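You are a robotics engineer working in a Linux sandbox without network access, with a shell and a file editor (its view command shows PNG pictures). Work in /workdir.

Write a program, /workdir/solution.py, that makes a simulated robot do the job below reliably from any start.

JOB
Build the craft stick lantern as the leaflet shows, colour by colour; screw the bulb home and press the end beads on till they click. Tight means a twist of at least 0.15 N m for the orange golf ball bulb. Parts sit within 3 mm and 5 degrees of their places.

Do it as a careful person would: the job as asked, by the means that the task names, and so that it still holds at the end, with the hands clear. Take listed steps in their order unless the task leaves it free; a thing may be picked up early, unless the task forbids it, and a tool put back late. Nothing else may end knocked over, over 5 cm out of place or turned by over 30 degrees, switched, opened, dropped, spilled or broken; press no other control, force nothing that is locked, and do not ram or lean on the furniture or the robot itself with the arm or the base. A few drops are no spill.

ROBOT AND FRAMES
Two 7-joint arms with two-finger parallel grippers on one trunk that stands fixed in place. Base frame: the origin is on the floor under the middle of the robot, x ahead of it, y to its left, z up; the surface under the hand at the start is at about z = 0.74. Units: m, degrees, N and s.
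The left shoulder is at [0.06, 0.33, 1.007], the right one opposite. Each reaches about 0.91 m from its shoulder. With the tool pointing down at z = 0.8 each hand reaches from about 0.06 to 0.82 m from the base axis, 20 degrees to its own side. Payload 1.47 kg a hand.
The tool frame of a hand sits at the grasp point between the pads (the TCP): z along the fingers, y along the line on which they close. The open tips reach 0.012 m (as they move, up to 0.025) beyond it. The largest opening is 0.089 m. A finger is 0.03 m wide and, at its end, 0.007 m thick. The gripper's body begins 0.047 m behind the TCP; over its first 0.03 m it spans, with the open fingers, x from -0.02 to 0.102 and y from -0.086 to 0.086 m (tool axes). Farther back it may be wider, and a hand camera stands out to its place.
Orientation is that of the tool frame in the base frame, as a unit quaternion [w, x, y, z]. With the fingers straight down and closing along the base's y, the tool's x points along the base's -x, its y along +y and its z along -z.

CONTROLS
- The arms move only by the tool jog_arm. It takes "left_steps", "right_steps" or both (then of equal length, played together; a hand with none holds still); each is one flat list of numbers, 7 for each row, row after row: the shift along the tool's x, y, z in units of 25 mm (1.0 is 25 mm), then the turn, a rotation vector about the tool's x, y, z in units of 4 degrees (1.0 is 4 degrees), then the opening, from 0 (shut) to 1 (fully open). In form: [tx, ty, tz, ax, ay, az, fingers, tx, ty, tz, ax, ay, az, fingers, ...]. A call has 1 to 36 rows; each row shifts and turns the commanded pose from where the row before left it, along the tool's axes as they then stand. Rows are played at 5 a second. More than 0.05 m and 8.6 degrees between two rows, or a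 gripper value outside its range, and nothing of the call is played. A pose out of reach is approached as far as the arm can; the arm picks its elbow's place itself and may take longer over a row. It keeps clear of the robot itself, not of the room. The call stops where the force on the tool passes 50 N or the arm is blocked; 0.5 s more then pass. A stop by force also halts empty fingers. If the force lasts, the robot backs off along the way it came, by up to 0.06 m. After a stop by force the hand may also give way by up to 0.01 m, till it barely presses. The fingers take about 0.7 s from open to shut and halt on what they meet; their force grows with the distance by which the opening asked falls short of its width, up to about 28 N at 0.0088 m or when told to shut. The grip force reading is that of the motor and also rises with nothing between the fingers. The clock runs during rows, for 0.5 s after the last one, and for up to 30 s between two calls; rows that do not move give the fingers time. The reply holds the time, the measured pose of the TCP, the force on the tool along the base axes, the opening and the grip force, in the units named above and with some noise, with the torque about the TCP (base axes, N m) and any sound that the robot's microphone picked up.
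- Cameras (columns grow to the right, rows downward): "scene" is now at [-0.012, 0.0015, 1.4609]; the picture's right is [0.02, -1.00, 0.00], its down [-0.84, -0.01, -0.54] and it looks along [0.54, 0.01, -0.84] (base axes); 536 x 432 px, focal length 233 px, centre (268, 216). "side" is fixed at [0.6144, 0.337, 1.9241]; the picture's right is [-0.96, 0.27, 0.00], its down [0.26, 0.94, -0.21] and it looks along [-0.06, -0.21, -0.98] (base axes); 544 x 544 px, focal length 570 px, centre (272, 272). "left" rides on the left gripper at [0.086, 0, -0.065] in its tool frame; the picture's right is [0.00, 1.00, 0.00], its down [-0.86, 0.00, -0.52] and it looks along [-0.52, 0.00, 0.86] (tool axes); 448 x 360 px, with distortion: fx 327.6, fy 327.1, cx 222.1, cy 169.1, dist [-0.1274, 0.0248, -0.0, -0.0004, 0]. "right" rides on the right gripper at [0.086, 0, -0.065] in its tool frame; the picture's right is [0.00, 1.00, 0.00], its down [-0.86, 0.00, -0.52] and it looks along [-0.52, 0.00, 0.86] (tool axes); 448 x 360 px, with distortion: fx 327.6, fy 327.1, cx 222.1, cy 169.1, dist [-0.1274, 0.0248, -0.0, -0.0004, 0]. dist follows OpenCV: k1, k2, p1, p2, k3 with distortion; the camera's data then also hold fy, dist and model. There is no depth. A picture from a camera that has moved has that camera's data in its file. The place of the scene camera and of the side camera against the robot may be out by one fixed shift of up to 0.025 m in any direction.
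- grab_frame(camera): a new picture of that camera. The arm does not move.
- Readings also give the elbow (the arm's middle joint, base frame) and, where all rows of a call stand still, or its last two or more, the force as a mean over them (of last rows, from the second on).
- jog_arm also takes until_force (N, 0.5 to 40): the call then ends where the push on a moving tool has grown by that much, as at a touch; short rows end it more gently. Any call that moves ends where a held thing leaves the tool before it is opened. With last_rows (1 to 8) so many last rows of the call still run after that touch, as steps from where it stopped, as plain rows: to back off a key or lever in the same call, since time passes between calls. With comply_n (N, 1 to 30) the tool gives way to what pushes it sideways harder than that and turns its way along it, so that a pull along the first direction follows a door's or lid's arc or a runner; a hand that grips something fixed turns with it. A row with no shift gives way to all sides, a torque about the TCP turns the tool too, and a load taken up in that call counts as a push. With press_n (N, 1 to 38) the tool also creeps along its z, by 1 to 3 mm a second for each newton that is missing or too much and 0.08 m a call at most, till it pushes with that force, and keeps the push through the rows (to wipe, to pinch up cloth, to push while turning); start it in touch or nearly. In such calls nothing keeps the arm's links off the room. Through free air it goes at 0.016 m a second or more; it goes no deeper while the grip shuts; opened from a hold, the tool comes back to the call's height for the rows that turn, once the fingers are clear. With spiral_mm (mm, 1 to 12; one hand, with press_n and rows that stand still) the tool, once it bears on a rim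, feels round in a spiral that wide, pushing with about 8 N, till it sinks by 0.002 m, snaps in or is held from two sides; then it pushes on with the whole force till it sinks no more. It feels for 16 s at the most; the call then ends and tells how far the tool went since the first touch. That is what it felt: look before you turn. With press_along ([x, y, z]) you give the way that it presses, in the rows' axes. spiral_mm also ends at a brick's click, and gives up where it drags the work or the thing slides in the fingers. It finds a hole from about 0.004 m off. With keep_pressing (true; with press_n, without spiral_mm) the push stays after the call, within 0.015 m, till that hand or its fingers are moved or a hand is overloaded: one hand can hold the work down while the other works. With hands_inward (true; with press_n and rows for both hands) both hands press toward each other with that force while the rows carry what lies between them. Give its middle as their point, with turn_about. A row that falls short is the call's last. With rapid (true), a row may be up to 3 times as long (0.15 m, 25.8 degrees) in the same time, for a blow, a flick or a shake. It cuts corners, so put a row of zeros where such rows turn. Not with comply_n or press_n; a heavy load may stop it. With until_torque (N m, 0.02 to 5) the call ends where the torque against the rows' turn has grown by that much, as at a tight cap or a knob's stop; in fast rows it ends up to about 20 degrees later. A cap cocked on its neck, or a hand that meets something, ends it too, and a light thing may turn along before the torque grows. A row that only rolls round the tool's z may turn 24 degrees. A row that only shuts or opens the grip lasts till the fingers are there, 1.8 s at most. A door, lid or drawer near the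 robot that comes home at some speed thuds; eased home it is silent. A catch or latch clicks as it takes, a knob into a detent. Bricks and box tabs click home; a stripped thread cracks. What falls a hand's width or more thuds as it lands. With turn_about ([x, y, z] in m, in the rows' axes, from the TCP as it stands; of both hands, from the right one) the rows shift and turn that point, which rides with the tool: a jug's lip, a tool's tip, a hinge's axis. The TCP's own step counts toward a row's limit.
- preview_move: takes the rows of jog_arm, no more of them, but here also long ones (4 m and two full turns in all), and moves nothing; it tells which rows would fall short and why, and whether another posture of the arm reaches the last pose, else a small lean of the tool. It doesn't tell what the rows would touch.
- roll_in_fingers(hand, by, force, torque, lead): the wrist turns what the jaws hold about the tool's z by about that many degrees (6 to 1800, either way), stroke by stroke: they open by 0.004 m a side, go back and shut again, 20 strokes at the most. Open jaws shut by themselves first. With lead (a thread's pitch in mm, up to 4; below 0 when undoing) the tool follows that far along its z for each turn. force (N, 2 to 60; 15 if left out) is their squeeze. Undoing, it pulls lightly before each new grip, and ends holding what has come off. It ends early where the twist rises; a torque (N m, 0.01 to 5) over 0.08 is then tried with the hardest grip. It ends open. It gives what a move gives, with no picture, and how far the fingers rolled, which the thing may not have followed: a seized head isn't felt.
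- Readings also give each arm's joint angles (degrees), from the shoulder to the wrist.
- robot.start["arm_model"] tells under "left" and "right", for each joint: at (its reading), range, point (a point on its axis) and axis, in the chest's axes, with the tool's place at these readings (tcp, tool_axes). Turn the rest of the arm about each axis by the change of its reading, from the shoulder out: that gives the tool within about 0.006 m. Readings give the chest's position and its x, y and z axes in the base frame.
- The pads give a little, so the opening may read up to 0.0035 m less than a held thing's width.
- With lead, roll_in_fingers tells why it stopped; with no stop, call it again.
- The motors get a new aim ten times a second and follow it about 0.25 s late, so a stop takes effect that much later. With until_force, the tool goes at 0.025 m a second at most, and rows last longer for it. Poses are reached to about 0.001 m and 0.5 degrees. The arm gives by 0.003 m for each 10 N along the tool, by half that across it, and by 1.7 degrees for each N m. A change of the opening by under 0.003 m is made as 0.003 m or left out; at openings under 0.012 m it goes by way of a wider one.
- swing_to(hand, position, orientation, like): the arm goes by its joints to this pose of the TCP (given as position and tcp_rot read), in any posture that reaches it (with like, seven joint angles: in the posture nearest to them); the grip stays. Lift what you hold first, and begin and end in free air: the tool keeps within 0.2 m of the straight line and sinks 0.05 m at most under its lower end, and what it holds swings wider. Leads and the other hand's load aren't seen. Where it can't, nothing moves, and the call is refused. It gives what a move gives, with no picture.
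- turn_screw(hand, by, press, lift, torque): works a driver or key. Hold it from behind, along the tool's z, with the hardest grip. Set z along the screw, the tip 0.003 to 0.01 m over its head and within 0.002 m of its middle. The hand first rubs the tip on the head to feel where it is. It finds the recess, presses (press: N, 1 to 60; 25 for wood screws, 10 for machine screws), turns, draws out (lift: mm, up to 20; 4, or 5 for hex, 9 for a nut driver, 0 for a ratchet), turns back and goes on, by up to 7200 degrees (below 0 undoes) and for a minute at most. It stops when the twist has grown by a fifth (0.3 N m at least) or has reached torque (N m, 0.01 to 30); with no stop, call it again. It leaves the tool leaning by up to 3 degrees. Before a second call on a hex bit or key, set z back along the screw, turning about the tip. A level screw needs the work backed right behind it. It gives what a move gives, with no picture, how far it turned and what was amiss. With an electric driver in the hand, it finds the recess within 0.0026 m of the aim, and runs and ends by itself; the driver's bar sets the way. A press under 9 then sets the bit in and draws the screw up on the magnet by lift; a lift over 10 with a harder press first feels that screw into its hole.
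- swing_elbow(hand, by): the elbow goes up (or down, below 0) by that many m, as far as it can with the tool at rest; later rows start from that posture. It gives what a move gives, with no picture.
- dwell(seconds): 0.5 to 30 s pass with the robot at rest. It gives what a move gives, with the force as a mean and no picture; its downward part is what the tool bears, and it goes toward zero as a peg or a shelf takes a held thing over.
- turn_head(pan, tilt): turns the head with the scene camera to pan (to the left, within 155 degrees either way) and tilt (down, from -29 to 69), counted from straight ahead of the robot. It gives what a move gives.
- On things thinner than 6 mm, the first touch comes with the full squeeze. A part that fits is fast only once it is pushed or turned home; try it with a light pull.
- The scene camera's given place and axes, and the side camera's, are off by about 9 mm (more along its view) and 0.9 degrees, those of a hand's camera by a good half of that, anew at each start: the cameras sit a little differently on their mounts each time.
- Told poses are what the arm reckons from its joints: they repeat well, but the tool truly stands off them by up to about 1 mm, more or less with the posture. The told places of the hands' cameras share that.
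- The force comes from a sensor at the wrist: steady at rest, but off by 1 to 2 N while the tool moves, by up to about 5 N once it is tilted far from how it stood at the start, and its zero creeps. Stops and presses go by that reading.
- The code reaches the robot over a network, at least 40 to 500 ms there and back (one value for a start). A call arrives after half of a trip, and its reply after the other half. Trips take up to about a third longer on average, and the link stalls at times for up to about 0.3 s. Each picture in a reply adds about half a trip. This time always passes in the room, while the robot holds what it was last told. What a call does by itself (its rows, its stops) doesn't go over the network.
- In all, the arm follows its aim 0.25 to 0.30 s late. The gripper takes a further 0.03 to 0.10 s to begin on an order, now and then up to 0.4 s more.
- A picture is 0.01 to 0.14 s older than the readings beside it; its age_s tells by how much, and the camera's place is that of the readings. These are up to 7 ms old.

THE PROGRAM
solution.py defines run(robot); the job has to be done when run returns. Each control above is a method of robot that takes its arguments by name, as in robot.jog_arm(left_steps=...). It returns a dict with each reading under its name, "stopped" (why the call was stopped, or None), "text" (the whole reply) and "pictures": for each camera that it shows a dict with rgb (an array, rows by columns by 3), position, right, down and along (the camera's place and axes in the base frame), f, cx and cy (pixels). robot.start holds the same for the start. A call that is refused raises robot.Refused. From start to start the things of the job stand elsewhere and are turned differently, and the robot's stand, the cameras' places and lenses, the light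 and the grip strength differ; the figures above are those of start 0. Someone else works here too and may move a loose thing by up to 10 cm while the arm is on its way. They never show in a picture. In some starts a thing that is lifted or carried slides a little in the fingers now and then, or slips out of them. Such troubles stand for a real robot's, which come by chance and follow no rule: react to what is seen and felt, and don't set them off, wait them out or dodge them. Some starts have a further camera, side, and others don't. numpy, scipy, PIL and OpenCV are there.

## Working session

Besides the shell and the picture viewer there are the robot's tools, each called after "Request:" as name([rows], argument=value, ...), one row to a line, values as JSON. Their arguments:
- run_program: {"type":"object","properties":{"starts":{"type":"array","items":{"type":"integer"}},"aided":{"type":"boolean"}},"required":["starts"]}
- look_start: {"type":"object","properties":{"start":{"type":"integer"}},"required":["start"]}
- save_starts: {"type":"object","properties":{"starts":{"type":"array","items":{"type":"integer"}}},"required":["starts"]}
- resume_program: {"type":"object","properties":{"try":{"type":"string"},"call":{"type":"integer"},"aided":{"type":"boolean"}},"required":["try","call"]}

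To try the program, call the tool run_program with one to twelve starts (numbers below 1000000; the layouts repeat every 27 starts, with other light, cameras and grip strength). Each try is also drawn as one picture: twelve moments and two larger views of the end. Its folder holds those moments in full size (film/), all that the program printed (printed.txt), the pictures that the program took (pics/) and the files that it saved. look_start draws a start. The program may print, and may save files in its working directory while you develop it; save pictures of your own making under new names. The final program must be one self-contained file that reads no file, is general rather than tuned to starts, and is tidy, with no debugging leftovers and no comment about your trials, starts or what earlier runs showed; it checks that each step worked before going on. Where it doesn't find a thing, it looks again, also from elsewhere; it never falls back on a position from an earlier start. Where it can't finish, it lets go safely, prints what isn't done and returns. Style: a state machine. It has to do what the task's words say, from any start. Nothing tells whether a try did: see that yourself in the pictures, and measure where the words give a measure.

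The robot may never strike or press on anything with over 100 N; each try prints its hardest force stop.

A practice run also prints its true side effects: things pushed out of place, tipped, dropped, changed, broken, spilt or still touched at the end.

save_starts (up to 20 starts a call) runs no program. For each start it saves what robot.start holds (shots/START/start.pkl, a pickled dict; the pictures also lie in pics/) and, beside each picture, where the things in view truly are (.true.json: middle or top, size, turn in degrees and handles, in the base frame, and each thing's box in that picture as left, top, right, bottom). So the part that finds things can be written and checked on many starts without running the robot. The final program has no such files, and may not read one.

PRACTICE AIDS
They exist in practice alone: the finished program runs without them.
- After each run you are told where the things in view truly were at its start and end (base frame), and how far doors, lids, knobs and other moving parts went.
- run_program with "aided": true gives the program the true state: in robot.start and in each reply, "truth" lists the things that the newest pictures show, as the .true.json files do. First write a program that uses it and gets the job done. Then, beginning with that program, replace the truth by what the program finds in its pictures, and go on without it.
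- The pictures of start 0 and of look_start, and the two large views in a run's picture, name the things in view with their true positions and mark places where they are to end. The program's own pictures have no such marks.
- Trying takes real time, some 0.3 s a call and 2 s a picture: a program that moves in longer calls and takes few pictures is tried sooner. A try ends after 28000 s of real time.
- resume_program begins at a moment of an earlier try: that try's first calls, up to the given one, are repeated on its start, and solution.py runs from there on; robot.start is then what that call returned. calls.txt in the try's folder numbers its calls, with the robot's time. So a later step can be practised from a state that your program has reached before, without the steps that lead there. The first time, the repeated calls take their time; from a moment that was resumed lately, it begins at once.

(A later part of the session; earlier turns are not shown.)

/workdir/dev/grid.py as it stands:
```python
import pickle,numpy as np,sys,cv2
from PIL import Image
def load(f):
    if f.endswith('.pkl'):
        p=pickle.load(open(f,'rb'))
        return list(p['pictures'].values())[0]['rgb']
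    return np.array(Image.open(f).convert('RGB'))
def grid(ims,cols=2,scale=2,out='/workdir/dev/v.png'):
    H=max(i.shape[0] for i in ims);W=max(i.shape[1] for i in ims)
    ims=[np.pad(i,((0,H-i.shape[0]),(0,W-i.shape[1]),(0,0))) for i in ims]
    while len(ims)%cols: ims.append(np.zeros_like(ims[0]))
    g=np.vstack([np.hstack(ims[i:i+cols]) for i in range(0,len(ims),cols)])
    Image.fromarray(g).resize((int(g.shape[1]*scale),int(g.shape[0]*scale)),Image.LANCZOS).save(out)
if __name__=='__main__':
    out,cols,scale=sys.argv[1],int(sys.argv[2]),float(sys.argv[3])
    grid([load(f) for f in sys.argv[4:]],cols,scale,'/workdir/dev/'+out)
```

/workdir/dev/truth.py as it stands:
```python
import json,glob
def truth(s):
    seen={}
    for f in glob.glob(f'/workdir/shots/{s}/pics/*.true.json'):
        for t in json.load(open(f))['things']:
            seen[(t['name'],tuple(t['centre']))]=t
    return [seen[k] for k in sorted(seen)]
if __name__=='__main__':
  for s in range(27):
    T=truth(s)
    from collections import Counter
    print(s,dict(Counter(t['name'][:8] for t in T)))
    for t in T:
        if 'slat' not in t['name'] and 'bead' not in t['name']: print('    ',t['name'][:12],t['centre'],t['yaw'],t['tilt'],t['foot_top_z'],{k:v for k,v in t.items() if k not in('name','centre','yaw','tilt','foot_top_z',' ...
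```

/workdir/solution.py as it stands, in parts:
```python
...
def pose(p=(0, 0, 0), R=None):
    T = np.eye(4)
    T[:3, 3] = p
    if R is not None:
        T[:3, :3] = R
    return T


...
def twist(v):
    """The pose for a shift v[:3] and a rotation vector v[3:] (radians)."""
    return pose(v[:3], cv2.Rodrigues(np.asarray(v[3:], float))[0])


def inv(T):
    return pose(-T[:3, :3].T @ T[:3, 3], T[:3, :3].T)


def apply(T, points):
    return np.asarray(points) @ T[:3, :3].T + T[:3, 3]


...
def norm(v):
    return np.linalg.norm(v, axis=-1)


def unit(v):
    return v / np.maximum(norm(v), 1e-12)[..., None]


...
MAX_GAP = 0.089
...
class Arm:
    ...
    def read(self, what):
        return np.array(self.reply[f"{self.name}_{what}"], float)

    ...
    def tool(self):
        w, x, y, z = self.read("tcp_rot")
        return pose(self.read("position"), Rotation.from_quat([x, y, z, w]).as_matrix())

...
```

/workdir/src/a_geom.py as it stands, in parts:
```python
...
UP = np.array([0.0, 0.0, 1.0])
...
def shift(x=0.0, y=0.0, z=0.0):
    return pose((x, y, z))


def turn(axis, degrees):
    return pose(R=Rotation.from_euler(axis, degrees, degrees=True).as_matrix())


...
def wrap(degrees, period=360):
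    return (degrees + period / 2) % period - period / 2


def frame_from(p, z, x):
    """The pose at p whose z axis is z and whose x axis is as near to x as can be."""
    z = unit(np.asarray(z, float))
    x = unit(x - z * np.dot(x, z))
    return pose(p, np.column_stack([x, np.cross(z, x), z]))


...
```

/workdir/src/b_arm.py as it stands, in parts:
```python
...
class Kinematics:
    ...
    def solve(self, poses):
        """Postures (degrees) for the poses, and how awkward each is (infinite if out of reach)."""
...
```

View /workdir/dev/v.png

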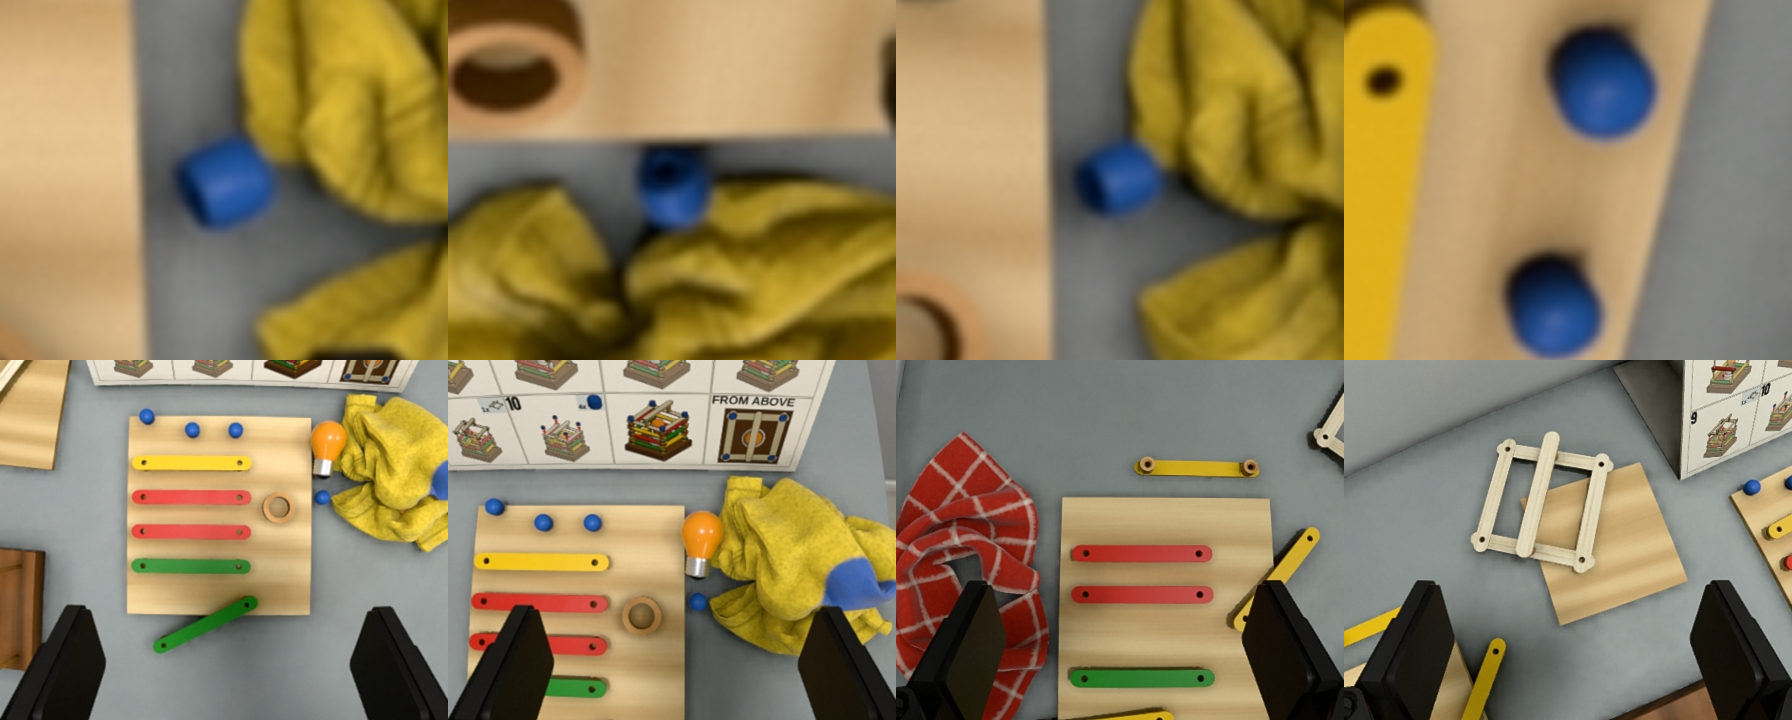

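```bash
cd /workdir
cat > src/c_vision.py <<'E'


# ---------------------------------------------------------------- pictures

MOUNT = pose((0.086, 0, -0.065), np.array([[0, 1, 0], [-0.8563, 0, -0.5165], [-0.5165, 0, 0.8563]]).T)


class Shot:
    """A picture of a hand camera, with its geometry."""

    def __init__(self, picture, mount_error=np.eye(4), gap=MAX_GAP):
        axes = np.column_stack([picture["right"], picture["down"], picture["along"]])
        self.told = pose(picture["position"], Rotation.from_matrix(axes).as_matrix())
        self.tool = self.told @ inv(MOUNT)
        self.camera = self.told @ mount_error
        self.gap = gap
        self.focal = np.array([picture["f"], picture.get("fy", picture["f"])])
        self.centre = np.array([picture["cx"], picture["cy"]])
        self.dist = np.array(picture.get("dist", np.zeros(5)), float)
        self.rgb = picture["rgb"].astype(np.float32)
        self.size = self.rgb.shape[:2]

    @property
    def eye(self):
        return self.camera[:3, 3]

    def rays(self, points, camera=None):
        """Points as undistorted picture coordinates, and their depths."""
        local = apply(inv(self.camera if camera is None else camera), points)
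        return local[..., :2] / np.maximum(local[..., 2:], 0.01), local[..., 2]

    def distort(self, xy):
        k1, k2, p1, p2, k3 = self.dist
        x, y = xy[..., 0], xy[..., 1]
        r2 = np.minimum(x * x + y * y, 1.5)
        scale = 1 + r2 * (k1 + r2 * (k2 + r2 * k3))
        tangential = np.stack([2 * p1 * x * y + p2 * (r2 + 2 * x * x), p1 * (r2 + 2 * y * y) + 2 * p2 * x * y], -1)
        return (xy * scale[..., None] + tangential) * self.focal + self.centre

    def project(self, points, camera=None):
        return self.distort(self.rays(points, camera)[0])

    def direction(self, pixels):
        pixels = np.asarray(pixels, float)
        xy = (pixels - self.centre) / self.focal
        for _ in range(12):
            xy = xy + (pixels - self.distort(xy)) / self.focal
        return unit(np.concatenate([xy, np.ones_like(xy[..., :1])], -1) @ self.camera[:3, :3].T)

    def on_level(self, pixels, z):
        d = self.direction(pixels)
        return self.eye + d * ((z - self.eye[2]) / np.minimum(d[..., 2], -0.05))[..., None]

    def inside(self, pixels, margin=0):
        return np.all((pixels >= margin) & (pixels <= np.array(self.size[::-1]) - 1 - margin), -1)


def sample(image, pixels):
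    pixels = pixels.astype(np.float32)
    return cv2.remap(image, pixels[..., 0], pixels[..., 1], cv2.INTER_LINEAR, borderMode=cv2.BORDER_REPLICATE)
E
cat > dev/lib.py <<'E'
import glob,pickle,sys,json
sys.path.insert(0,'/workdir/dev')
for f in sorted(glob.glob('/workdir/src/*.py')): exec(compile(open(f).read(),f,'exec'))
np.set_printoptions(precision=4,suppress=True,linewidth=170)
from grid import grid
from truth import truth
def loadlog(run): return {e['name']:e for e in pickle.load(open(f'/workdir/runs/{run}/log.pkl','rb'))}
def loadpic(run,name):
    from PIL import Image
    p=json.load(open(f'/workdir/runs/{run}/pics/{name}.json')); p['rgb']=np.array(Image.open(f'/workdir/runs/{run}/pics/{name}.png').convert('RGB')); return p
E
cat > dev/t2.py <<'E'
exec(open('/workdir/dev/lib.py').read())
from scipy.optimize import least_squares
def holes(shot,P):
    out={}
    for k,p in enumerate(P):
        uv=shot.project(p)
        if not shot.inside(uv,14): continue
        d=unit(p-shot.eye)
        if d[2]<-0.975: continue
        rad=0.0035*327/shot.rays(p)[1]
        g=cv2.GaussianBlur(shot.rgb.max(2),(0,0),rad*0.6); r=int(rad*3.2); x,y=uv.round().astype(int)
        resp=cv2.GaussianBlur(shot.rgb.max(2),(0,0),rad*1.3)-g
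        w=resp[max(0,y-r):y+r+1,max(0,x-r):x+r+1]; j,i=np.unravel_index(w.argmax(),w.shape); c=np.array([max(0,x-r)+i,max(0,y-r)+j],float)
        for it in range(4):
            o=np.stack(np.meshgrid(*[np.linspace(-1.7*rad,1.7*rad,31)]*2),-1); m=norm(o)<1.7*rad
            v=sample(shot.rgb.max(2),c+o); ring=v[m&(norm(o)>1.4*rad)]; hi=np.median(ring); lo=v[m].min()
            wgt=np.clip(((hi-v)/(hi-lo)-0.3)/0.3,0,1)*m; c=c+(o*wgt[...,None]).sum((0,1))/wgt.sum()
        if ring.std()<0.12*hi and lo<0.5*hi: out[k]=c
    return out
for run,s in (('007_start12',12),('007_start5',5)):
  L=loadlog(run)
  P=[]
  for t in truth(s):
    if 'slat' in t['name'] and t['tilt']<10:
        a=np.radians(t['yaw'])
        for sg in(-1,1): P.append(np.array(t['centre'])+[sg*0.06*np.cos(a),sg*0.06*np.sin(a),0.0075])
  P=np.array(P)
  for h in('right','left'):
   for mode in('cam','tool'):
    shots=[Shot(e['pic']) for n,e in L.items() if n.startswith(h)]
    if mode=='tool':
        for sh,e in zip(shots,[e for n,e in L.items() if n.startswith(h)]): 
            T=sh.tool.copy(); T[:3,3]=e['tool'][:3,3]; sh.told=T@MOUNT; sh.camera=sh.told
    x=np.zeros(6+P.size)
    for rep in range(2):
        for sh in shots: sh.camera=sh.told@twist(x[:6])
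        obs=[holes(sh,P) for sh in shots]
        def f(x):
            Q=P+x[6:].reshape(-1,3)
            return np.concatenate([(sh.project(Q[list(o)],sh.told@twist(x[:6]))-np.array(list(o.values()))).ravel() for sh,o in zip(shots,obs) if o]+[x[6:]*5])
        r=least_squares(f,x,loss='cauchy',f_scale=0.5,x_scale=1e-3); x=r.x
    res=r.fun[:-P.size]
    print(run,h,mode,len(res)//2,'med|res|',np.median(abs(res)).round(3),'mount',x[:3]*1000,np.degrees(x[3:6]))
    if mode=='cam':
        Q=P+x[6:].reshape(-1,3); cnt=np.bincount([k for o in obs for k in o],minlength=len(P))
        for k in range(0,len(P),2):
            if min(cnt[k:k+2])>=4: print('     ',(norm(Q[k]-Q[k+1])*1000).round(2),Q[k:k+2,2],((Q[k]+Q[k+1]-P[k]-P[k+1])*500).round(1))
E
python3 dev/t2.py
```

```text
007_start12 right cam 56 med|res| 0.072 mount [ 1.4356 -2.1935 -3.7778] [0.2364 0.1393 0.2267]
      119.88 [0.7639 0.7641] [ 0.6 -0.8  0.5]
      119.89 [0.7637 0.7639] [-0.1 -0.8  0.3]
      119.91 [0.7638 0.7638] [ 0.  -0.8  0.3]
      119.82 [0.7638 0.7638] [ 0.2 -0.8  0.3]
007_start12 right tool 56 med|res| 0.038 mount [ 1.3728 -2.5299 -3.7385] [0.2199 0.1407 0.2865]
007_start12 left cam 81 med|res| 0.097 mount [ 1.4441 -0.0781 -5.2735] [ 0.2629 -0.4426 -0.4072]
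      120.17 [0.7634 0.7635] [-1.6 -0.3 -0.1]
      119.77 [0.7634 0.7638] [-1.5 -0.7  0.1]
      119.92 [0.7634 0.7635] [-1.4 -0.2 -0.1]
      120.05 [0.7634 0.7635] [-1.3 -0.3 -0. ]
      120.17 [0.7635 0.7635] [-1.7  0.   0. ]
      120.1 [0.7557 0.7637] [-0.8  0.1  0.2]
007_start12 left tool 81 med|res| 0.064 mount [ 1.6865 -0.7333 -4.8193] [ 0.2298 -0.4662 -0.4003]
007_start5 right cam 63 med|res| 0.089 mount [-3.1266 -1.7097  0.4823] [ 0.1472  0.267  -0.4617]
      119.94 [0.7645 0.7563] [-2.7  1.2  0.9]
      119.98 [0.764  0.7639] [-1.7  0.9  0.4]
      119.91 [0.7638 0.7639] [-1.4  1.   0.4]
      119.88 [0.7639 0.7638] [-2.2  1.1  0.3]
      120.06 [0.7637 0.7637] [-1.9  1.1  0.2]
007_start5 right tool 63 med|res| 0.068 mount [-2.9654 -2.2902  0.5882] [ 0.1108  0.2589 -0.4617]
007_start5 left cam 65 med|res| 0.125 mount [-1.9209  4.2669 -4.3506] [-0.4647 -0.0271  0.0862]
      120.02 [0.7559 0.7558] [ 0.8 -1.   0.3]
      120.42 [0.7629 0.7636] [ 0.2 -0.8 -0.3]
      120.6 [0.7627 0.7634] [ 0.8 -0.1 -0.5]
      120.43 [0.7627 0.7633] [ 1.  -0.2 -0.5]
      119.87 [0.7563 0.7641] [ 1.8 -0.7  0.7]
007_start5 left tool 64 med|res| 0.089 mount [-1.7196  4.0425 -4.215 ] [-0.4653 -0.0444  0.0893]
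```

```bash
cd /workdir
cat > dev/t3.py <<'E'
exec(open('/workdir/dev/lib.py').read())
# rectified crops to read dimensions
def toolshot(e,err):
    sh=Shot(e['pic']); T=sh.tool.copy(); T[:3,3]=e['tool'][:3,3]; sh.tool=T; sh.told=T@MOUNT; sh.camera=sh.told@err; return sh
def plane(sh,T,w,h,res=0.0002):
    u,v=np.meshgrid(np.arange(-w,w,res),np.arange(h,-h,-res))
    im=sample(sh.rgb,sh.project(apply(T,np.stack([u,v,0*u],-1)))).astype(np.uint8)
    for k in np.arange(-0.2,0.2,0.01):
        i=int(round((k+w)/res)); j=int(round((h-k)/res))
        c=(255,0,255) if abs(k)<1e-6 else (0,255,255)
        if 0<=i<im.shape[1]: im[::6,i]=c
        if 0<=j<im.shape[0]: im[j,::6]=c
    return im
if __name__=='__main__':
    # calibrate run 005 on its own pictures (truth-aided, told camera)
    src=open('/workdir/dev/t2.py').read().split('for run,s in')[0]; exec(src)
    names='slat0 slat1 slat2 bulb0 bulb1 bead0 base0 base1 base2 frame0 frame1'.split()
    S={n:Shot(pickle.load(open(f'/workdir/runs/005_start0/{n}.pkl','rb'))['pictures']['right']) for n in names}
    P=[]
    for t in truth(0):
        if 'slat' in t['name']:
            a=np.radians(t['yaw'])
            for sg in(-1,1): P.append(np.array(t['centre'])+[sg*0.06*np.cos(a),sg*0.06*np.sin(a),0.0075])
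    P=np.array(P);x=np.zeros(6+P.size);shots=list(S.values())
    for rep in range(3):
        for sh in shots: sh.camera=sh.told@twist(x[:6])
        obs=[holes(sh,P+x[6:].reshape(-1,3)) for sh in shots]
        def f(x):
            Q=P+x[6:].reshape(-1,3)
            return np.concatenate([(sh.project(Q[list(o)],sh.told@twist(x[:6]))-np.array(list(o.values()))).ravel() for sh,o in zip(shots,obs) if o]+[x[6:]*200])
        r=least_squares(f,x,loss='cauchy',f_scale=0.5,x_scale=1e-3); x=r.x
    print(x[:6],np.median(abs(r.fun[:-P.size])),len(r.fun)-P.size)
    for sh in shots: sh.camera=sh.told@twist(x[:6])
    pickle.dump({n:sh.__dict__ for n,sh in S.items()},open('/workdir/dev/s0.pkl','wb'))
    def vert(sh,p):
        d=sh.eye-p; d[2]=0; return frame_from(p,d,np.cross(UP,d))
    Q=P+x[6:].reshape(-1,3)
    k=[i for i in range(0,len(P),2) if norm((P[i]+P[i+1])[:2]/2-[0.549,-0.191])<0.01][0]
    Ts=frame_from(Q[k],UP,Q[k]-Q[k+1])
    ims=[plane(S['slat0'],Ts,0.03,0.03,0.0001),plane(S['slat1'],vert(S['slat1'],Q[k]),0.03,0.03,0.0001),
      plane(S['slat2'],vert(S['slat2'],np.array([0.51,0.067,0.80])),0.06,0.06),
      plane(S['base2'],vert(S['base2'],np.array([0.51,0.067,0.80])),0.06,0.06),
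      plane(S['bulb1'],pose((0.621,-0.365,0.759))@turn('z',-8)@turn('y',-12),0.06,0.06),
      plane(S['slat1'],vert(S['slat1'],np.array([0.718,-0.112,0.757])),0.03,0.03,0.0001)]
    grid(ims,3,1)
E
python3 dev/t3.py
```

```text
[-0.0028  0.0018 -0.0009  0.0054 -0.0045 -0.0061] 0.036117975760888044 40
```

View /workdir/dev/v.png

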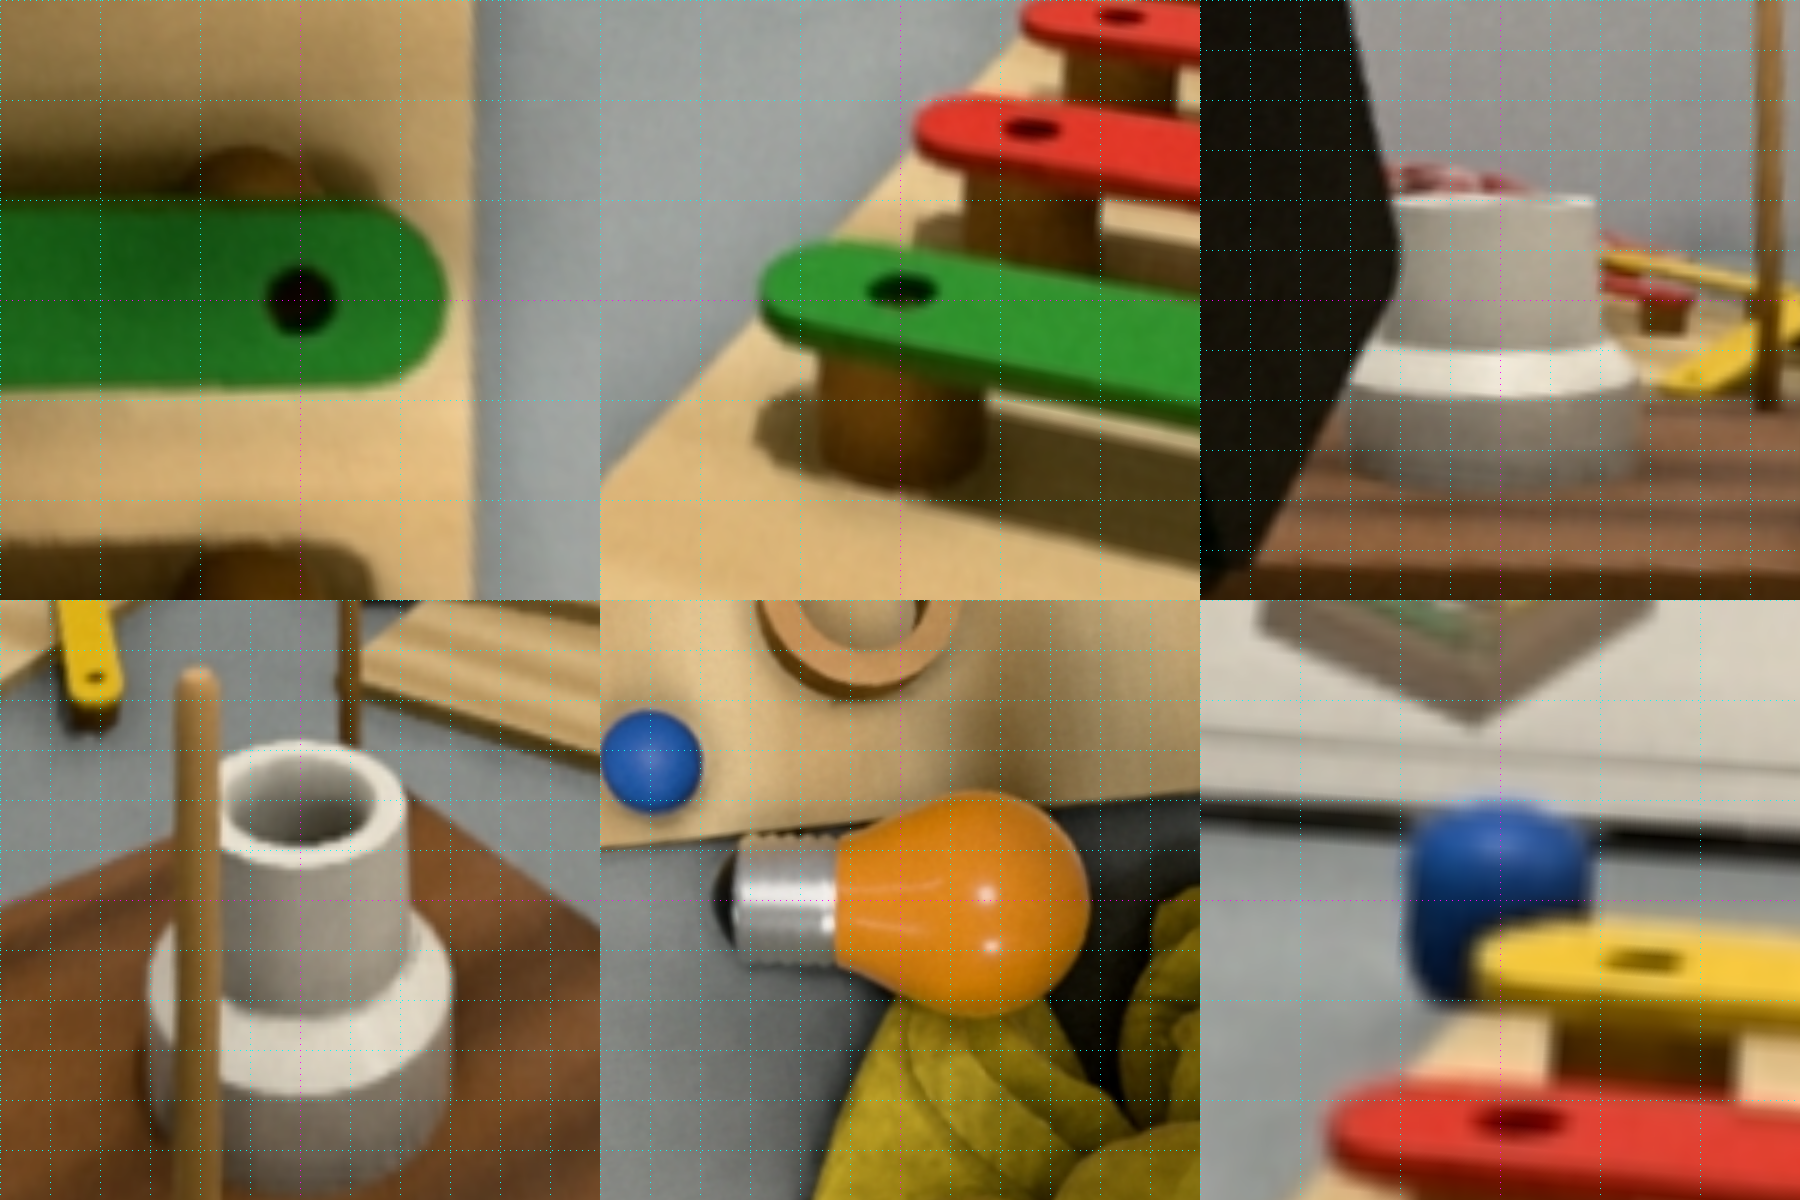

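```bash
cd /workdir; python3 - <<'E'
s=open('src/c_vision.py').read()
s=s.replace('''    def __init__(self, picture, mount_error=np.eye(4), gap=MAX_GAP):
        axes = np.column_stack([picture["right"], picture["down"], picture["along"]])
        self.told = pose(picture["position"], Rotation.from_matrix(axes).as_matrix())
        self.tool = self.told @ inv(MOUNT)
        self.camera = self.told @ mount_error
        self.gap = gap
''','''    def __init__(self, picture, tcp, gap, mount_error):
        axes = np.column_stack([picture["right"], picture["down"], picture["along"]])
        self.tool = pose(tcp, Rotation.from_matrix(axes @ MOUNT[:3, :3].T).as_matrix())
        self.camera = self.tool @ MOUNT @ mount_error
''')
s=s.replace('''        self.size = self.rgb.shape[:2]
''','''        self.size = self.rgb.shape[:2]
        self.smooth = cv2.GaussianBlur(self.rgb, (0, 0), 0.6)
        self.hidden = self.cover([Piece(corners(box)) for box in finger_boxes(gap)], self.tool, grow=9)
        self.colours = colour_maps(self.smooth, ~self.hidden)
''')
s=s.replace('''

def sample(''','''
    def cover(self, pieces, T, grow=1):
        """The pixels that a model at T covers."""
        mask = (self.draw(pieces, T)[0] >= 0).astype(np.uint8)
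        return cv2.dilate(mask, cv2.getStructuringElement(cv2.MORPH_ELLIPSE, (grow, grow))) > 0

    def draw(self, pieces, T):
        """Paints the pieces far to near: the picture of their ranks, and each one's outline in its model."""
        eye = apply(inv(T), self.eye)
        order = sorted(pieces, key=lambda piece: -abs(eye[2] - piece.middle[2]) - 0.002 * norm(eye - piece.middle))
        ranks, outlines = np.full(self.size, -1, np.int16), []
        for rank, piece in enumerate(order):
            xy, depth = self.rays(apply(T, piece.points))
            if depth.min() < 0.012 or np.abs(xy).min(0).max() > 3:
                outlines.append((piece, None, None))
                continue
            hull = cv2.convexHull((xy * 1000).astype(np.float32), returnPoints=False)[:, 0]
            hull = np.append(hull, hull[0])
            run = np.append(0, np.cumsum(norm(np.diff(xy[hull], axis=0)) + 1e-9)) * self.focal[0]
            count = int(np.clip(run[-1] / 3, 12, 400))
            at = (np.arange(count) + 0.5) * run[-1] / count
            points = np.column_stack([np.interp(at, run, piece.points[hull, k]) for k in range(3)])
            pixels = self.project(apply(T, points))
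            cv2.fillPoly(ranks, [np.round(np.clip(pixels, -2000, 2000) * 16).astype(np.int32)], rank, shift=4)
            outlines.append((piece, points, pixels))
        return ranks, outlines

    def edges(self, pieces, T):
        """The visible outline of a model at T: model points, outward normals in the picture, and pieces."""
        ranks, outlines = self.draw(pieces, T)
        names = np.array([piece.colour for piece, _, _ in outlines] + [""])
        found = []
        for rank, (piece, points, pixels) in enumerate(outlines):
            if points is None or piece.weight == 0:
                continue
            tangent = unit(np.roll(pixels, -1, 0) - np.roll(pixels, 1, 0))
            normal = np.column_stack([tangent[:, 1], -tangent[:, 0]])
            keep = self.inside(pixels, 5)
            points, pixels, normal = points[keep], pixels[keep], normal[keep]
            within, beyond = (ranks[tuple(np.round(pixels + d * normal).astype(int).T[::-1])] for d in (-1.5, 2.0))
            keep = (within <= rank) & (beyond < rank) & (names[beyond] != piece.colour)
            keep &= ~self.hidden[tuple(np.round(pixels).astype(int).T[::-1])]
            found.append((points[keep], normal[keep], np.full(keep.sum(), piece)))
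        if not found:
            return np.zeros((0, 3)), np.zeros((0, 2)), np.zeros(0, object)
        return tuple(np.concatenate(column) for column in zip(*found))


def sample(''')
s+='''

def ramp(value, low, high):
    return np.clip((value - low) / (high - low), 0, 1)


def colour_maps(rgb, visible):
    """How much each pixel looks like each of the kit's colours, from 0 to 1."""
    top = rgb.max(2)
    grey = visible & (top - rgb.min(2) < 0.2 * top) & (top > 50) & (top < 240)
    cast = np.median(rgb[grey], 0) if grey.mean() > 0.05 else np.ones(3)
    balanced = rgb * np.clip(cast.mean() / cast * (0.97, 1.0, 1.02), 0.88, 1.12).astype(np.float32)
    hue, strength, value = cv2.split(cv2.cvtColor(balanced / 255, cv2.COLOR_RGB2HSV))

    def near(centre, width, edge):
        return ramp(np.abs(wrap(hue - centre)), width + edge, width)

    lit = ramp(value, 0.06, 0.14)
    return {
        "red": near(0, 8, 5) * ramp(strength, 0.35, 0.5) * lit,
        "green": near(125, 30, 20) * ramp(strength, 0.25, 0.4) * lit,
        "yellow": near(51, 7, 4) * ramp(strength, 0.52, 0.66) * ramp(value, 0.15, 0.3),
        "blue": near(220, 15, 12) * ramp(strength, 0.35, 0.55) * ramp(value, 0.04, 0.1),
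        "orange": near(28, 7, 5) * ramp(strength, 0.6, 0.74) * ramp(value, 0.4, 0.55),
        "brown": near(20, 8, 6) * ramp(strength, 0.25, 0.38) * ramp(value, 0.8, 0.65) * lit,
        "cream": near(38, 14, 12) * ramp(strength, 0.04, 0.09) * ramp(strength, 0.36, 0.28) * ramp(value, 0.3, 0.45),
    }


VIVID = ("red", "green", "yellow", "blue", "orange")


def edge_strength(shot, pixels, normals, pieces, offsets):
    """How much the picture looks like each outline point at the offsets along its normal."""
    line = pixels[:, None] + normals[:, None] * offsets[:, None]
    out, along = normals[:, None], normals[:, None, ::-1] * (1, -1)
    step = sum(sample(shot.smooth, line + 0.8 * out + k * along) - sample(shot.smooth, line - 0.8 * out + k * along)
               for k in (-0.8, 0.8))
    contrast = norm(step) / 2
    belief = contrast / (contrast + 25) * ramp(contrast, 3, 8)
    names = np.array([piece.colour for piece in pieces])
    for name in set(names) & set(VIVID):
        rows = names == name
        within, beyond = (sample(shot.colours[name], line[rows] + d * out[rows]) for d in (-2.0, 3.0))
        belief[rows] *= (0.1 + 0.9 * within) * (1 - 0.7 * beyond)
    rows = names == "hole"
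    belief[rows] *= np.where(step[rows].sum(2) > 0, 1, 0.2)
    return contrast, belief


class Fit:
    """A model's pose fitted to its outline in one or more pictures."""

    def __init__(self, shots, pieces, T, slack, reaches=(7, 5, 3, 2.5, 2)):
        """slack: how far T may be off, along (m) and about (degrees) its own axes."""
        self.pose, self.support, self.seen = T, 0.0, 0
        prior = 1 / np.concatenate([slack[:3], np.radians(slack[3:])])
        change = np.zeros(6)
        for reach in reaches:
            matches = [self.match(shot, pieces, reach) for shot in shots]
            self.seen = sum(len(match[1]) for match in matches)
            if self.seen < 10:
                return

            def residuals(v):
                return np.concatenate([np.sum((shot.project(apply(T @ twist(v), points)) - target) * normals, 1)
                                       for shot, points, normals, target, _, _ in matches])

            belief = np.concatenate([match[4] for match in matches])
            self.pieces = np.concatenate([match[5] for match in matches])
            trust = belief * [piece.weight for piece in self.pieces]
            r = residuals(change)
            J = np.column_stack([residuals(change + d) - r for d in np.eye(6) * 1e-5]) / 1e-5
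            step = np.zeros(6)
            for scale in (reach, reach / 2, reach / 3.5):
                w = trust / (1 + ((r + J @ step) / scale) ** 2) ** 2
                H = J.T @ (J * w[:, None]) + np.diag(prior ** 2)
                step = -np.linalg.solve(H, J.T @ (w * r) + prior ** 2 * change)
            change = change + step
            self.pose, self.misses = T @ twist(change), r + J @ step
        self.good = (np.abs(self.misses) < 1.2) & (belief > 0.12)
        self.support = float(self.good.mean())

    def match(self, shot, pieces, reach):
        points, normals, owners = shot.edges(pieces, self.pose)
        if not len(points):
            return shot, points, normals, normals, np.zeros(0), owners
        pixels = shot.project(apply(self.pose, points))
        offsets = np.arange(-reach - 0.5, reach + 0.6, 0.5)
        contrast, belief = edge_strength(shot, pixels, normals, owners, offsets)
        before, at, after = contrast[:, :-2], contrast[:, 1:-1], contrast[:, 2:]
        belief = belief[:, 1:-1] * (at >= before) * (at > after)
        best = (np.arange(len(points)), np.argmax(belief * np.exp(-0.5 * (offsets[1:-1] / reach) ** 2), 1))
        fine = 0.25 * (after - before)[best] / np.maximum(2 * at - before - after, 1e-3)[best]
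        target = pixels + normals * (offsets[1:-1][best[1]] + np.clip(fine, -0.3, 0.3))[:, None]
        return shot, points, normals, target, belief[best], owners

    def share(self, colour):
        """How much of the visible outline of that colour was found."""
        rows = np.array([piece.colour == colour for piece in self.pieces], bool) if self.seen >= 10 else []
        return float(self.good[rows].mean()) if np.any(rows) else 0.0
'''
open('src/d_vision.py','w').write(s)
import os; os.remove('src/c_vision.py')
E
cat > src/c_models.py <<'E'


# ---------------------------------------------------------------- shapes of the kit and of the hand

PITCH = 0.060          # half the distance between two posts
LAYER = 0.015          # height of a slat with its feet
PLATE_TOP = 0.025
SOCKET_TOP = 0.080
POST_TOP = 0.145
GLOBE = 0.0515         # from the bulb's tip to the middle of its globe
CORNERS = np.array([(1, 1), (-1, 1), (-1, -1), (1, -1)]) * PITCH


class Piece:
    """A convex piece of a model, given by its corner points. weight is the say its outline has in a fit."""

    def __init__(self, points, colour="black", weight=1.0):
        self.points, self.colour, self.weight = np.array(points, float), colour, weight
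        self.middle = (self.points.min(0) + self.points.max(0)) / 2

    def placed(self, T, weight=None):
        return Piece(apply(T, self.points), self.colour, self.weight if weight is None else weight)


def lathe(profile, x=0.0, y=0.0, n=28):
    """Points of a round body from its (radius, height) pairs."""
    a = np.linspace(0, 2 * np.pi, n, endpoint=False)
    return np.vstack([np.column_stack([x + r * np.cos(a), y + r * np.sin(a), np.full(n, z)]) for r, z in profile])


def stick(low, high, half=0.074, width=0.018):
    ring = [(width / 2, low), (width / 2, high)]
    return np.vstack([lathe(ring, x=end * (half - width / 2)) for end in (-1, 1)])


def corners(box):
    (x0, x1), (y0, y1), (z0, z1) = box
    return [(x, y, z) for x in (x0, x1) for y in (y0, y1) for z in (z0, z1)]


def foot_pieces(x, y, top):
    return [Piece(lathe([(0.008, 0), (0.008, 0.013)], x, y), "foot", 0.2),
            Piece(lathe([(0.0035, top + 0.0001)], x, y), "hole", 2.0),
            Piece(lathe([(0.0035, -0.0001)], x, y), "hole", 0.5)]


def slat_model(colour):
    return [Piece(stick(0.013, LAYER), colour)] + foot_pieces(-PITCH, 0, LAYER) + foot_pieces(PITCH, 0, LAYER)


def frame_model():
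    pieces = [Piece(stick(0.044, 0.050, 0.075), "cream")]
    for side in (-PITCH, PITCH):
        pieces += [Piece(apply(shift(x=side) @ turn("z", 90), stick(0.013, 0.015)), "cream"),
                   Piece(apply(shift(y=side), stick(0.015, 0.017)), "cream"),
                   Piece(lathe([(0.006, 0.015), (0.006, 0.044)], side), "foot", 0.3)]
    return pieces + [piece for x, y in CORNERS for piece in foot_pieces(x, y, 0.017)]


def bulb_model():
    a = np.radians(np.arange(-24, 91, 9.5))
    globe = list(zip(0.0225 * np.cos(a), GLOBE + 0.0225 * np.sin(a)))
    return [Piece(lathe([(0.005, 0), (0.010, 0.004)]), "black", 0.1),
            Piece(lathe([(0.013, 0.004), (0.013, 0.024)]), "metal", 0.5),
            Piece(lathe([(0.0128, 0.024)] + globe, n=40), "orange")]


def bead_model():
    profile = [(0.0075, 0), (0.0095, 0.003), (0.0095, 0.012), (0.0085, 0.0148), (0.006, 0.017), (0.002, 0.018)]
    return [Piece(lathe(profile), "blue"), Piece(lathe([(0.004, -0.0001)]), "hole", 0.0)]


def base_model(stacked=(0, 0, 0, 0)):
    """The base; of each post only what stands out of the parts stacked on it."""
    square = (-0.08, 0.08), (-0.08, 0.08)
    pieces = [Piece(corners((*square, (0, PLATE_TOP))), "rim", 0.1),
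              Piece(corners((*square, (PLATE_TOP, PLATE_TOP))), "brown", 0.3),
              Piece(lathe([(0.029, PLATE_TOP), (0.029, 0.044), (0.025, 0.051)]), "china", 0.3),
              Piece(lathe([(0.020, 0.051), (0.020, SOCKET_TOP)]), "white", 0.5),
              Piece(lathe([(0.0148, SOCKET_TOP + 0.0001)]), "hole", 0.5)]
    for (x, y), height in zip(CORNERS, stacked):
        shaft = [(0.0025, PLATE_TOP + height), (0.0025, POST_TOP - 0.002), (0.0013, POST_TOP)]
        pieces.append(Piece(lathe(shaft, x, y, 16), "post", 2.0))
    return pieces


def tip_reach(gap):
    """How far the fingertips stand beyond the TCP; they swing on links."""
    return 0.012 + 0.055 * (np.sqrt(1 - ((gap / 2 - 0.009) / 0.055) ** 2) - 0.7644)


def finger_boxes(gap):
    g, tip = gap / 2, tip_reach(gap)
    half = [((-0.015, 0.015), (g, g + 0.007), (tip - 0.010, tip)),
            ((-0.016, 0.016), (g, g + 0.012), (tip - 0.045, tip - 0.010)),
            ((-0.012, 0.012), (g, g + 0.026), (tip - 0.062, tip - 0.045))]
    return half + [(x, (-y[1], -y[0]), z) for x, y, z in half]
E
cat >> dev/lib.py <<'E'
def overlay(sh,items,scale=3,box=None):
    im=cv2.resize(sh.rgb.astype(np.uint8),None,fx=scale,fy=scale,interpolation=cv2.INTER_CUBIC)
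    m=cv2.resize(sh.hidden.astype(np.uint8),None,fx=scale,fy=scale,interpolation=0)
    im[(m-cv2.erode(m,np.ones((3,3))))>0]=(255,0,255)
    allp=[]
    for pieces,T in items:
        P,n,o=sh.edges(pieces,T)
        if not len(P): continue
        uv=sh.project(apply(T,P)); allp.append(uv)
        for u in uv: cv2.circle(im,tuple(np.round(((u+0.5)*scale-0.5)*16).astype(int)),12,(0,255,255),-1,cv2.LINE_AA,4)
    if box and allp:
        a=np.vstack(allp);c=((a.min(0)+a.max(0))/2*scale).astype(int); im=np.pad(im,((box,box),(box,box),(0,0))); im=im[c[1]:c[1]+2*box,c[0]:c[0]+2*box]
    return im
def report(f):
    names=np.array([p.colour for p in f.pieces])
    return ' '.join(f"{c}:{(names==c).sum()}/{f.good[names==c].mean():.2f}/{-np.median(f.misses[(names==c)&f.good]) if (f.good&(names==c)).any() else 0:+.2f}" for c in sorted(set(names)))
def fmt(T): return f"{(T[:3,3]*1000).round(1)} ypr {Rotation.from_matrix(T[:3,:3]).as_euler('ZYX',degrees=True).round(2)}"
E
cat > dev/t4.py <<'E'
exec(open('/workdir/dev/lib.py').read())
import time
err=twist([-0.0028,0.0018,-0.0009,0.0054,-0.0045,-0.0061])
S={}
for n in 'slat0 slat1 slat2 bulb0 bulb1 bead0 base0 base1 base2 frame0 frame1'.split():
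    p=pickle.load(open(f'/workdir/runs/005_start0/{n}.pkl','rb'))['pictures']['right']
    C=pose(p['position'],np.array([p['right'],p['down'],p['along']]).T)
    S[n]=Shot(p,(C@inv(MOUNT))[:3,3],0.089,err)
ims=[]
def t(names,model,T,slack,show,scale=3):
    t0=time.time();f=Fit([S[n] for n in names],model,T,slack);print(names,fmt(f.pose),round(f.support,2),report(f),round(time.time()-t0,2))
    for n in show: ims.append(overlay(S[n],[(model,f.pose)],scale,300))
t(['base0','base2','base1','frame0'],base_model(),pose((0.51,0.067,0.74))@turn('z',-24),[.005,.005,.003,1,1,3],['base0','base2'],2.3)
for n in('base0','base1','base2'): t([n],base_model(),pose((0.51,0.067,0.74))@turn('z',-24),[.005,.005,.003,1,1,3],[])
t(['frame0','frame1','base0'],frame_model(),pose((0.837,0.131,0.744))@turn('z',96)@turn('x',-2),[.005,.005,.005,3,3,3],['frame1'],2.5)
t(['slat0','slat1'],slat_model('green'),pose((0.549,-0.191,0.748))@turn('z',-91),[.005,.005,.005,3,3,3],['slat1'],2.3)
t(['bulb0','bulb1'],bulb_model(),pose((0.621,-0.365,0.759))@turn('z',-8)@turn('y',78)@shift(z=-0.037),[.005,.005,.005,5,5,1],['bulb1'],4)
t(['bead0','slat0'],bead_model(),pose((0.718,-0.112,0.748)),[.005,.005,.005,1,1,1],['bead0'],8)
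grid(ims,3,1)
E
python3 dev/t4.py
```

```text
['base0', 'base2', 'base1', 'frame0'] [509.3  66.5 742.1] ypr [-23.41   0.19  -0.22] 0.86 brown:696/0.96/-0.05 china:140/0.74/+0.46 hole:92/0.78/+0.33 post:824/0.85/+0.30 rim:166/0.96/-0.33 white:151/0.52/+0.64 0.1
['base0'] [509.2  66.2 742.2] ypr [-23.18   0.32  -0.17] 0.86 brown:211/0.93/-0.03 china:48/0.69/+0.43 hole:35/0.91/+0.54 post:225/0.88/+0.38 rim:61/0.92/-0.31 white:57/0.58/+0.47 0.03
['base1'] [509.5  66.6 742.1] ypr [-23.31   0.25  -0.14] 0.89 brown:214/0.98/+0.02 china:47/0.66/+0.71 hole:37/1.00/+0.29 post:204/0.95/+0.41 white:57/0.49/+0.73 0.03
['base2'] [509.7  67.  741.9] ypr [-23.33   0.07  -0.11] 0.87 brown:167/0.98/-0.21 china:42/0.81/+0.31 hole:21/0.24/+0.32 post:345/0.87/+0.46 rim:105/0.97/-0.09 white:37/0.49/-0.46 0.03
['frame0', 'frame1', 'base0'] [833.6 130.1 745. ] ypr [96.64  1.76  2.2 ] 0.7 cream:811/0.71/+0.06 foot:178/0.76/-0.04 hole:94/0.55/+0.04 0.09
['slat0', 'slat1'] [ 548.8 -191.3  749.7] ypr [-91.17  -0.06   1.63] 0.87 foot:55/0.93/+0.67 green:360/0.85/+0.03 hole:48/0.98/-0.30 0.03
['bulb0', 'bulb1'] [ 586.3 -359.5  751.3] ypr [-8.04 78.62  1.78] 0.86 black:33/0.61/-0.47 metal:77/0.78/-0.25 orange:148/0.95/-0.18 0.02
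['bead0', 'slat0'] [ 719.4 -110.8  746.4] ypr [ 0.01 -0.   -0.03] 0.75 blue:69/0.75/-0.08 0.01
```

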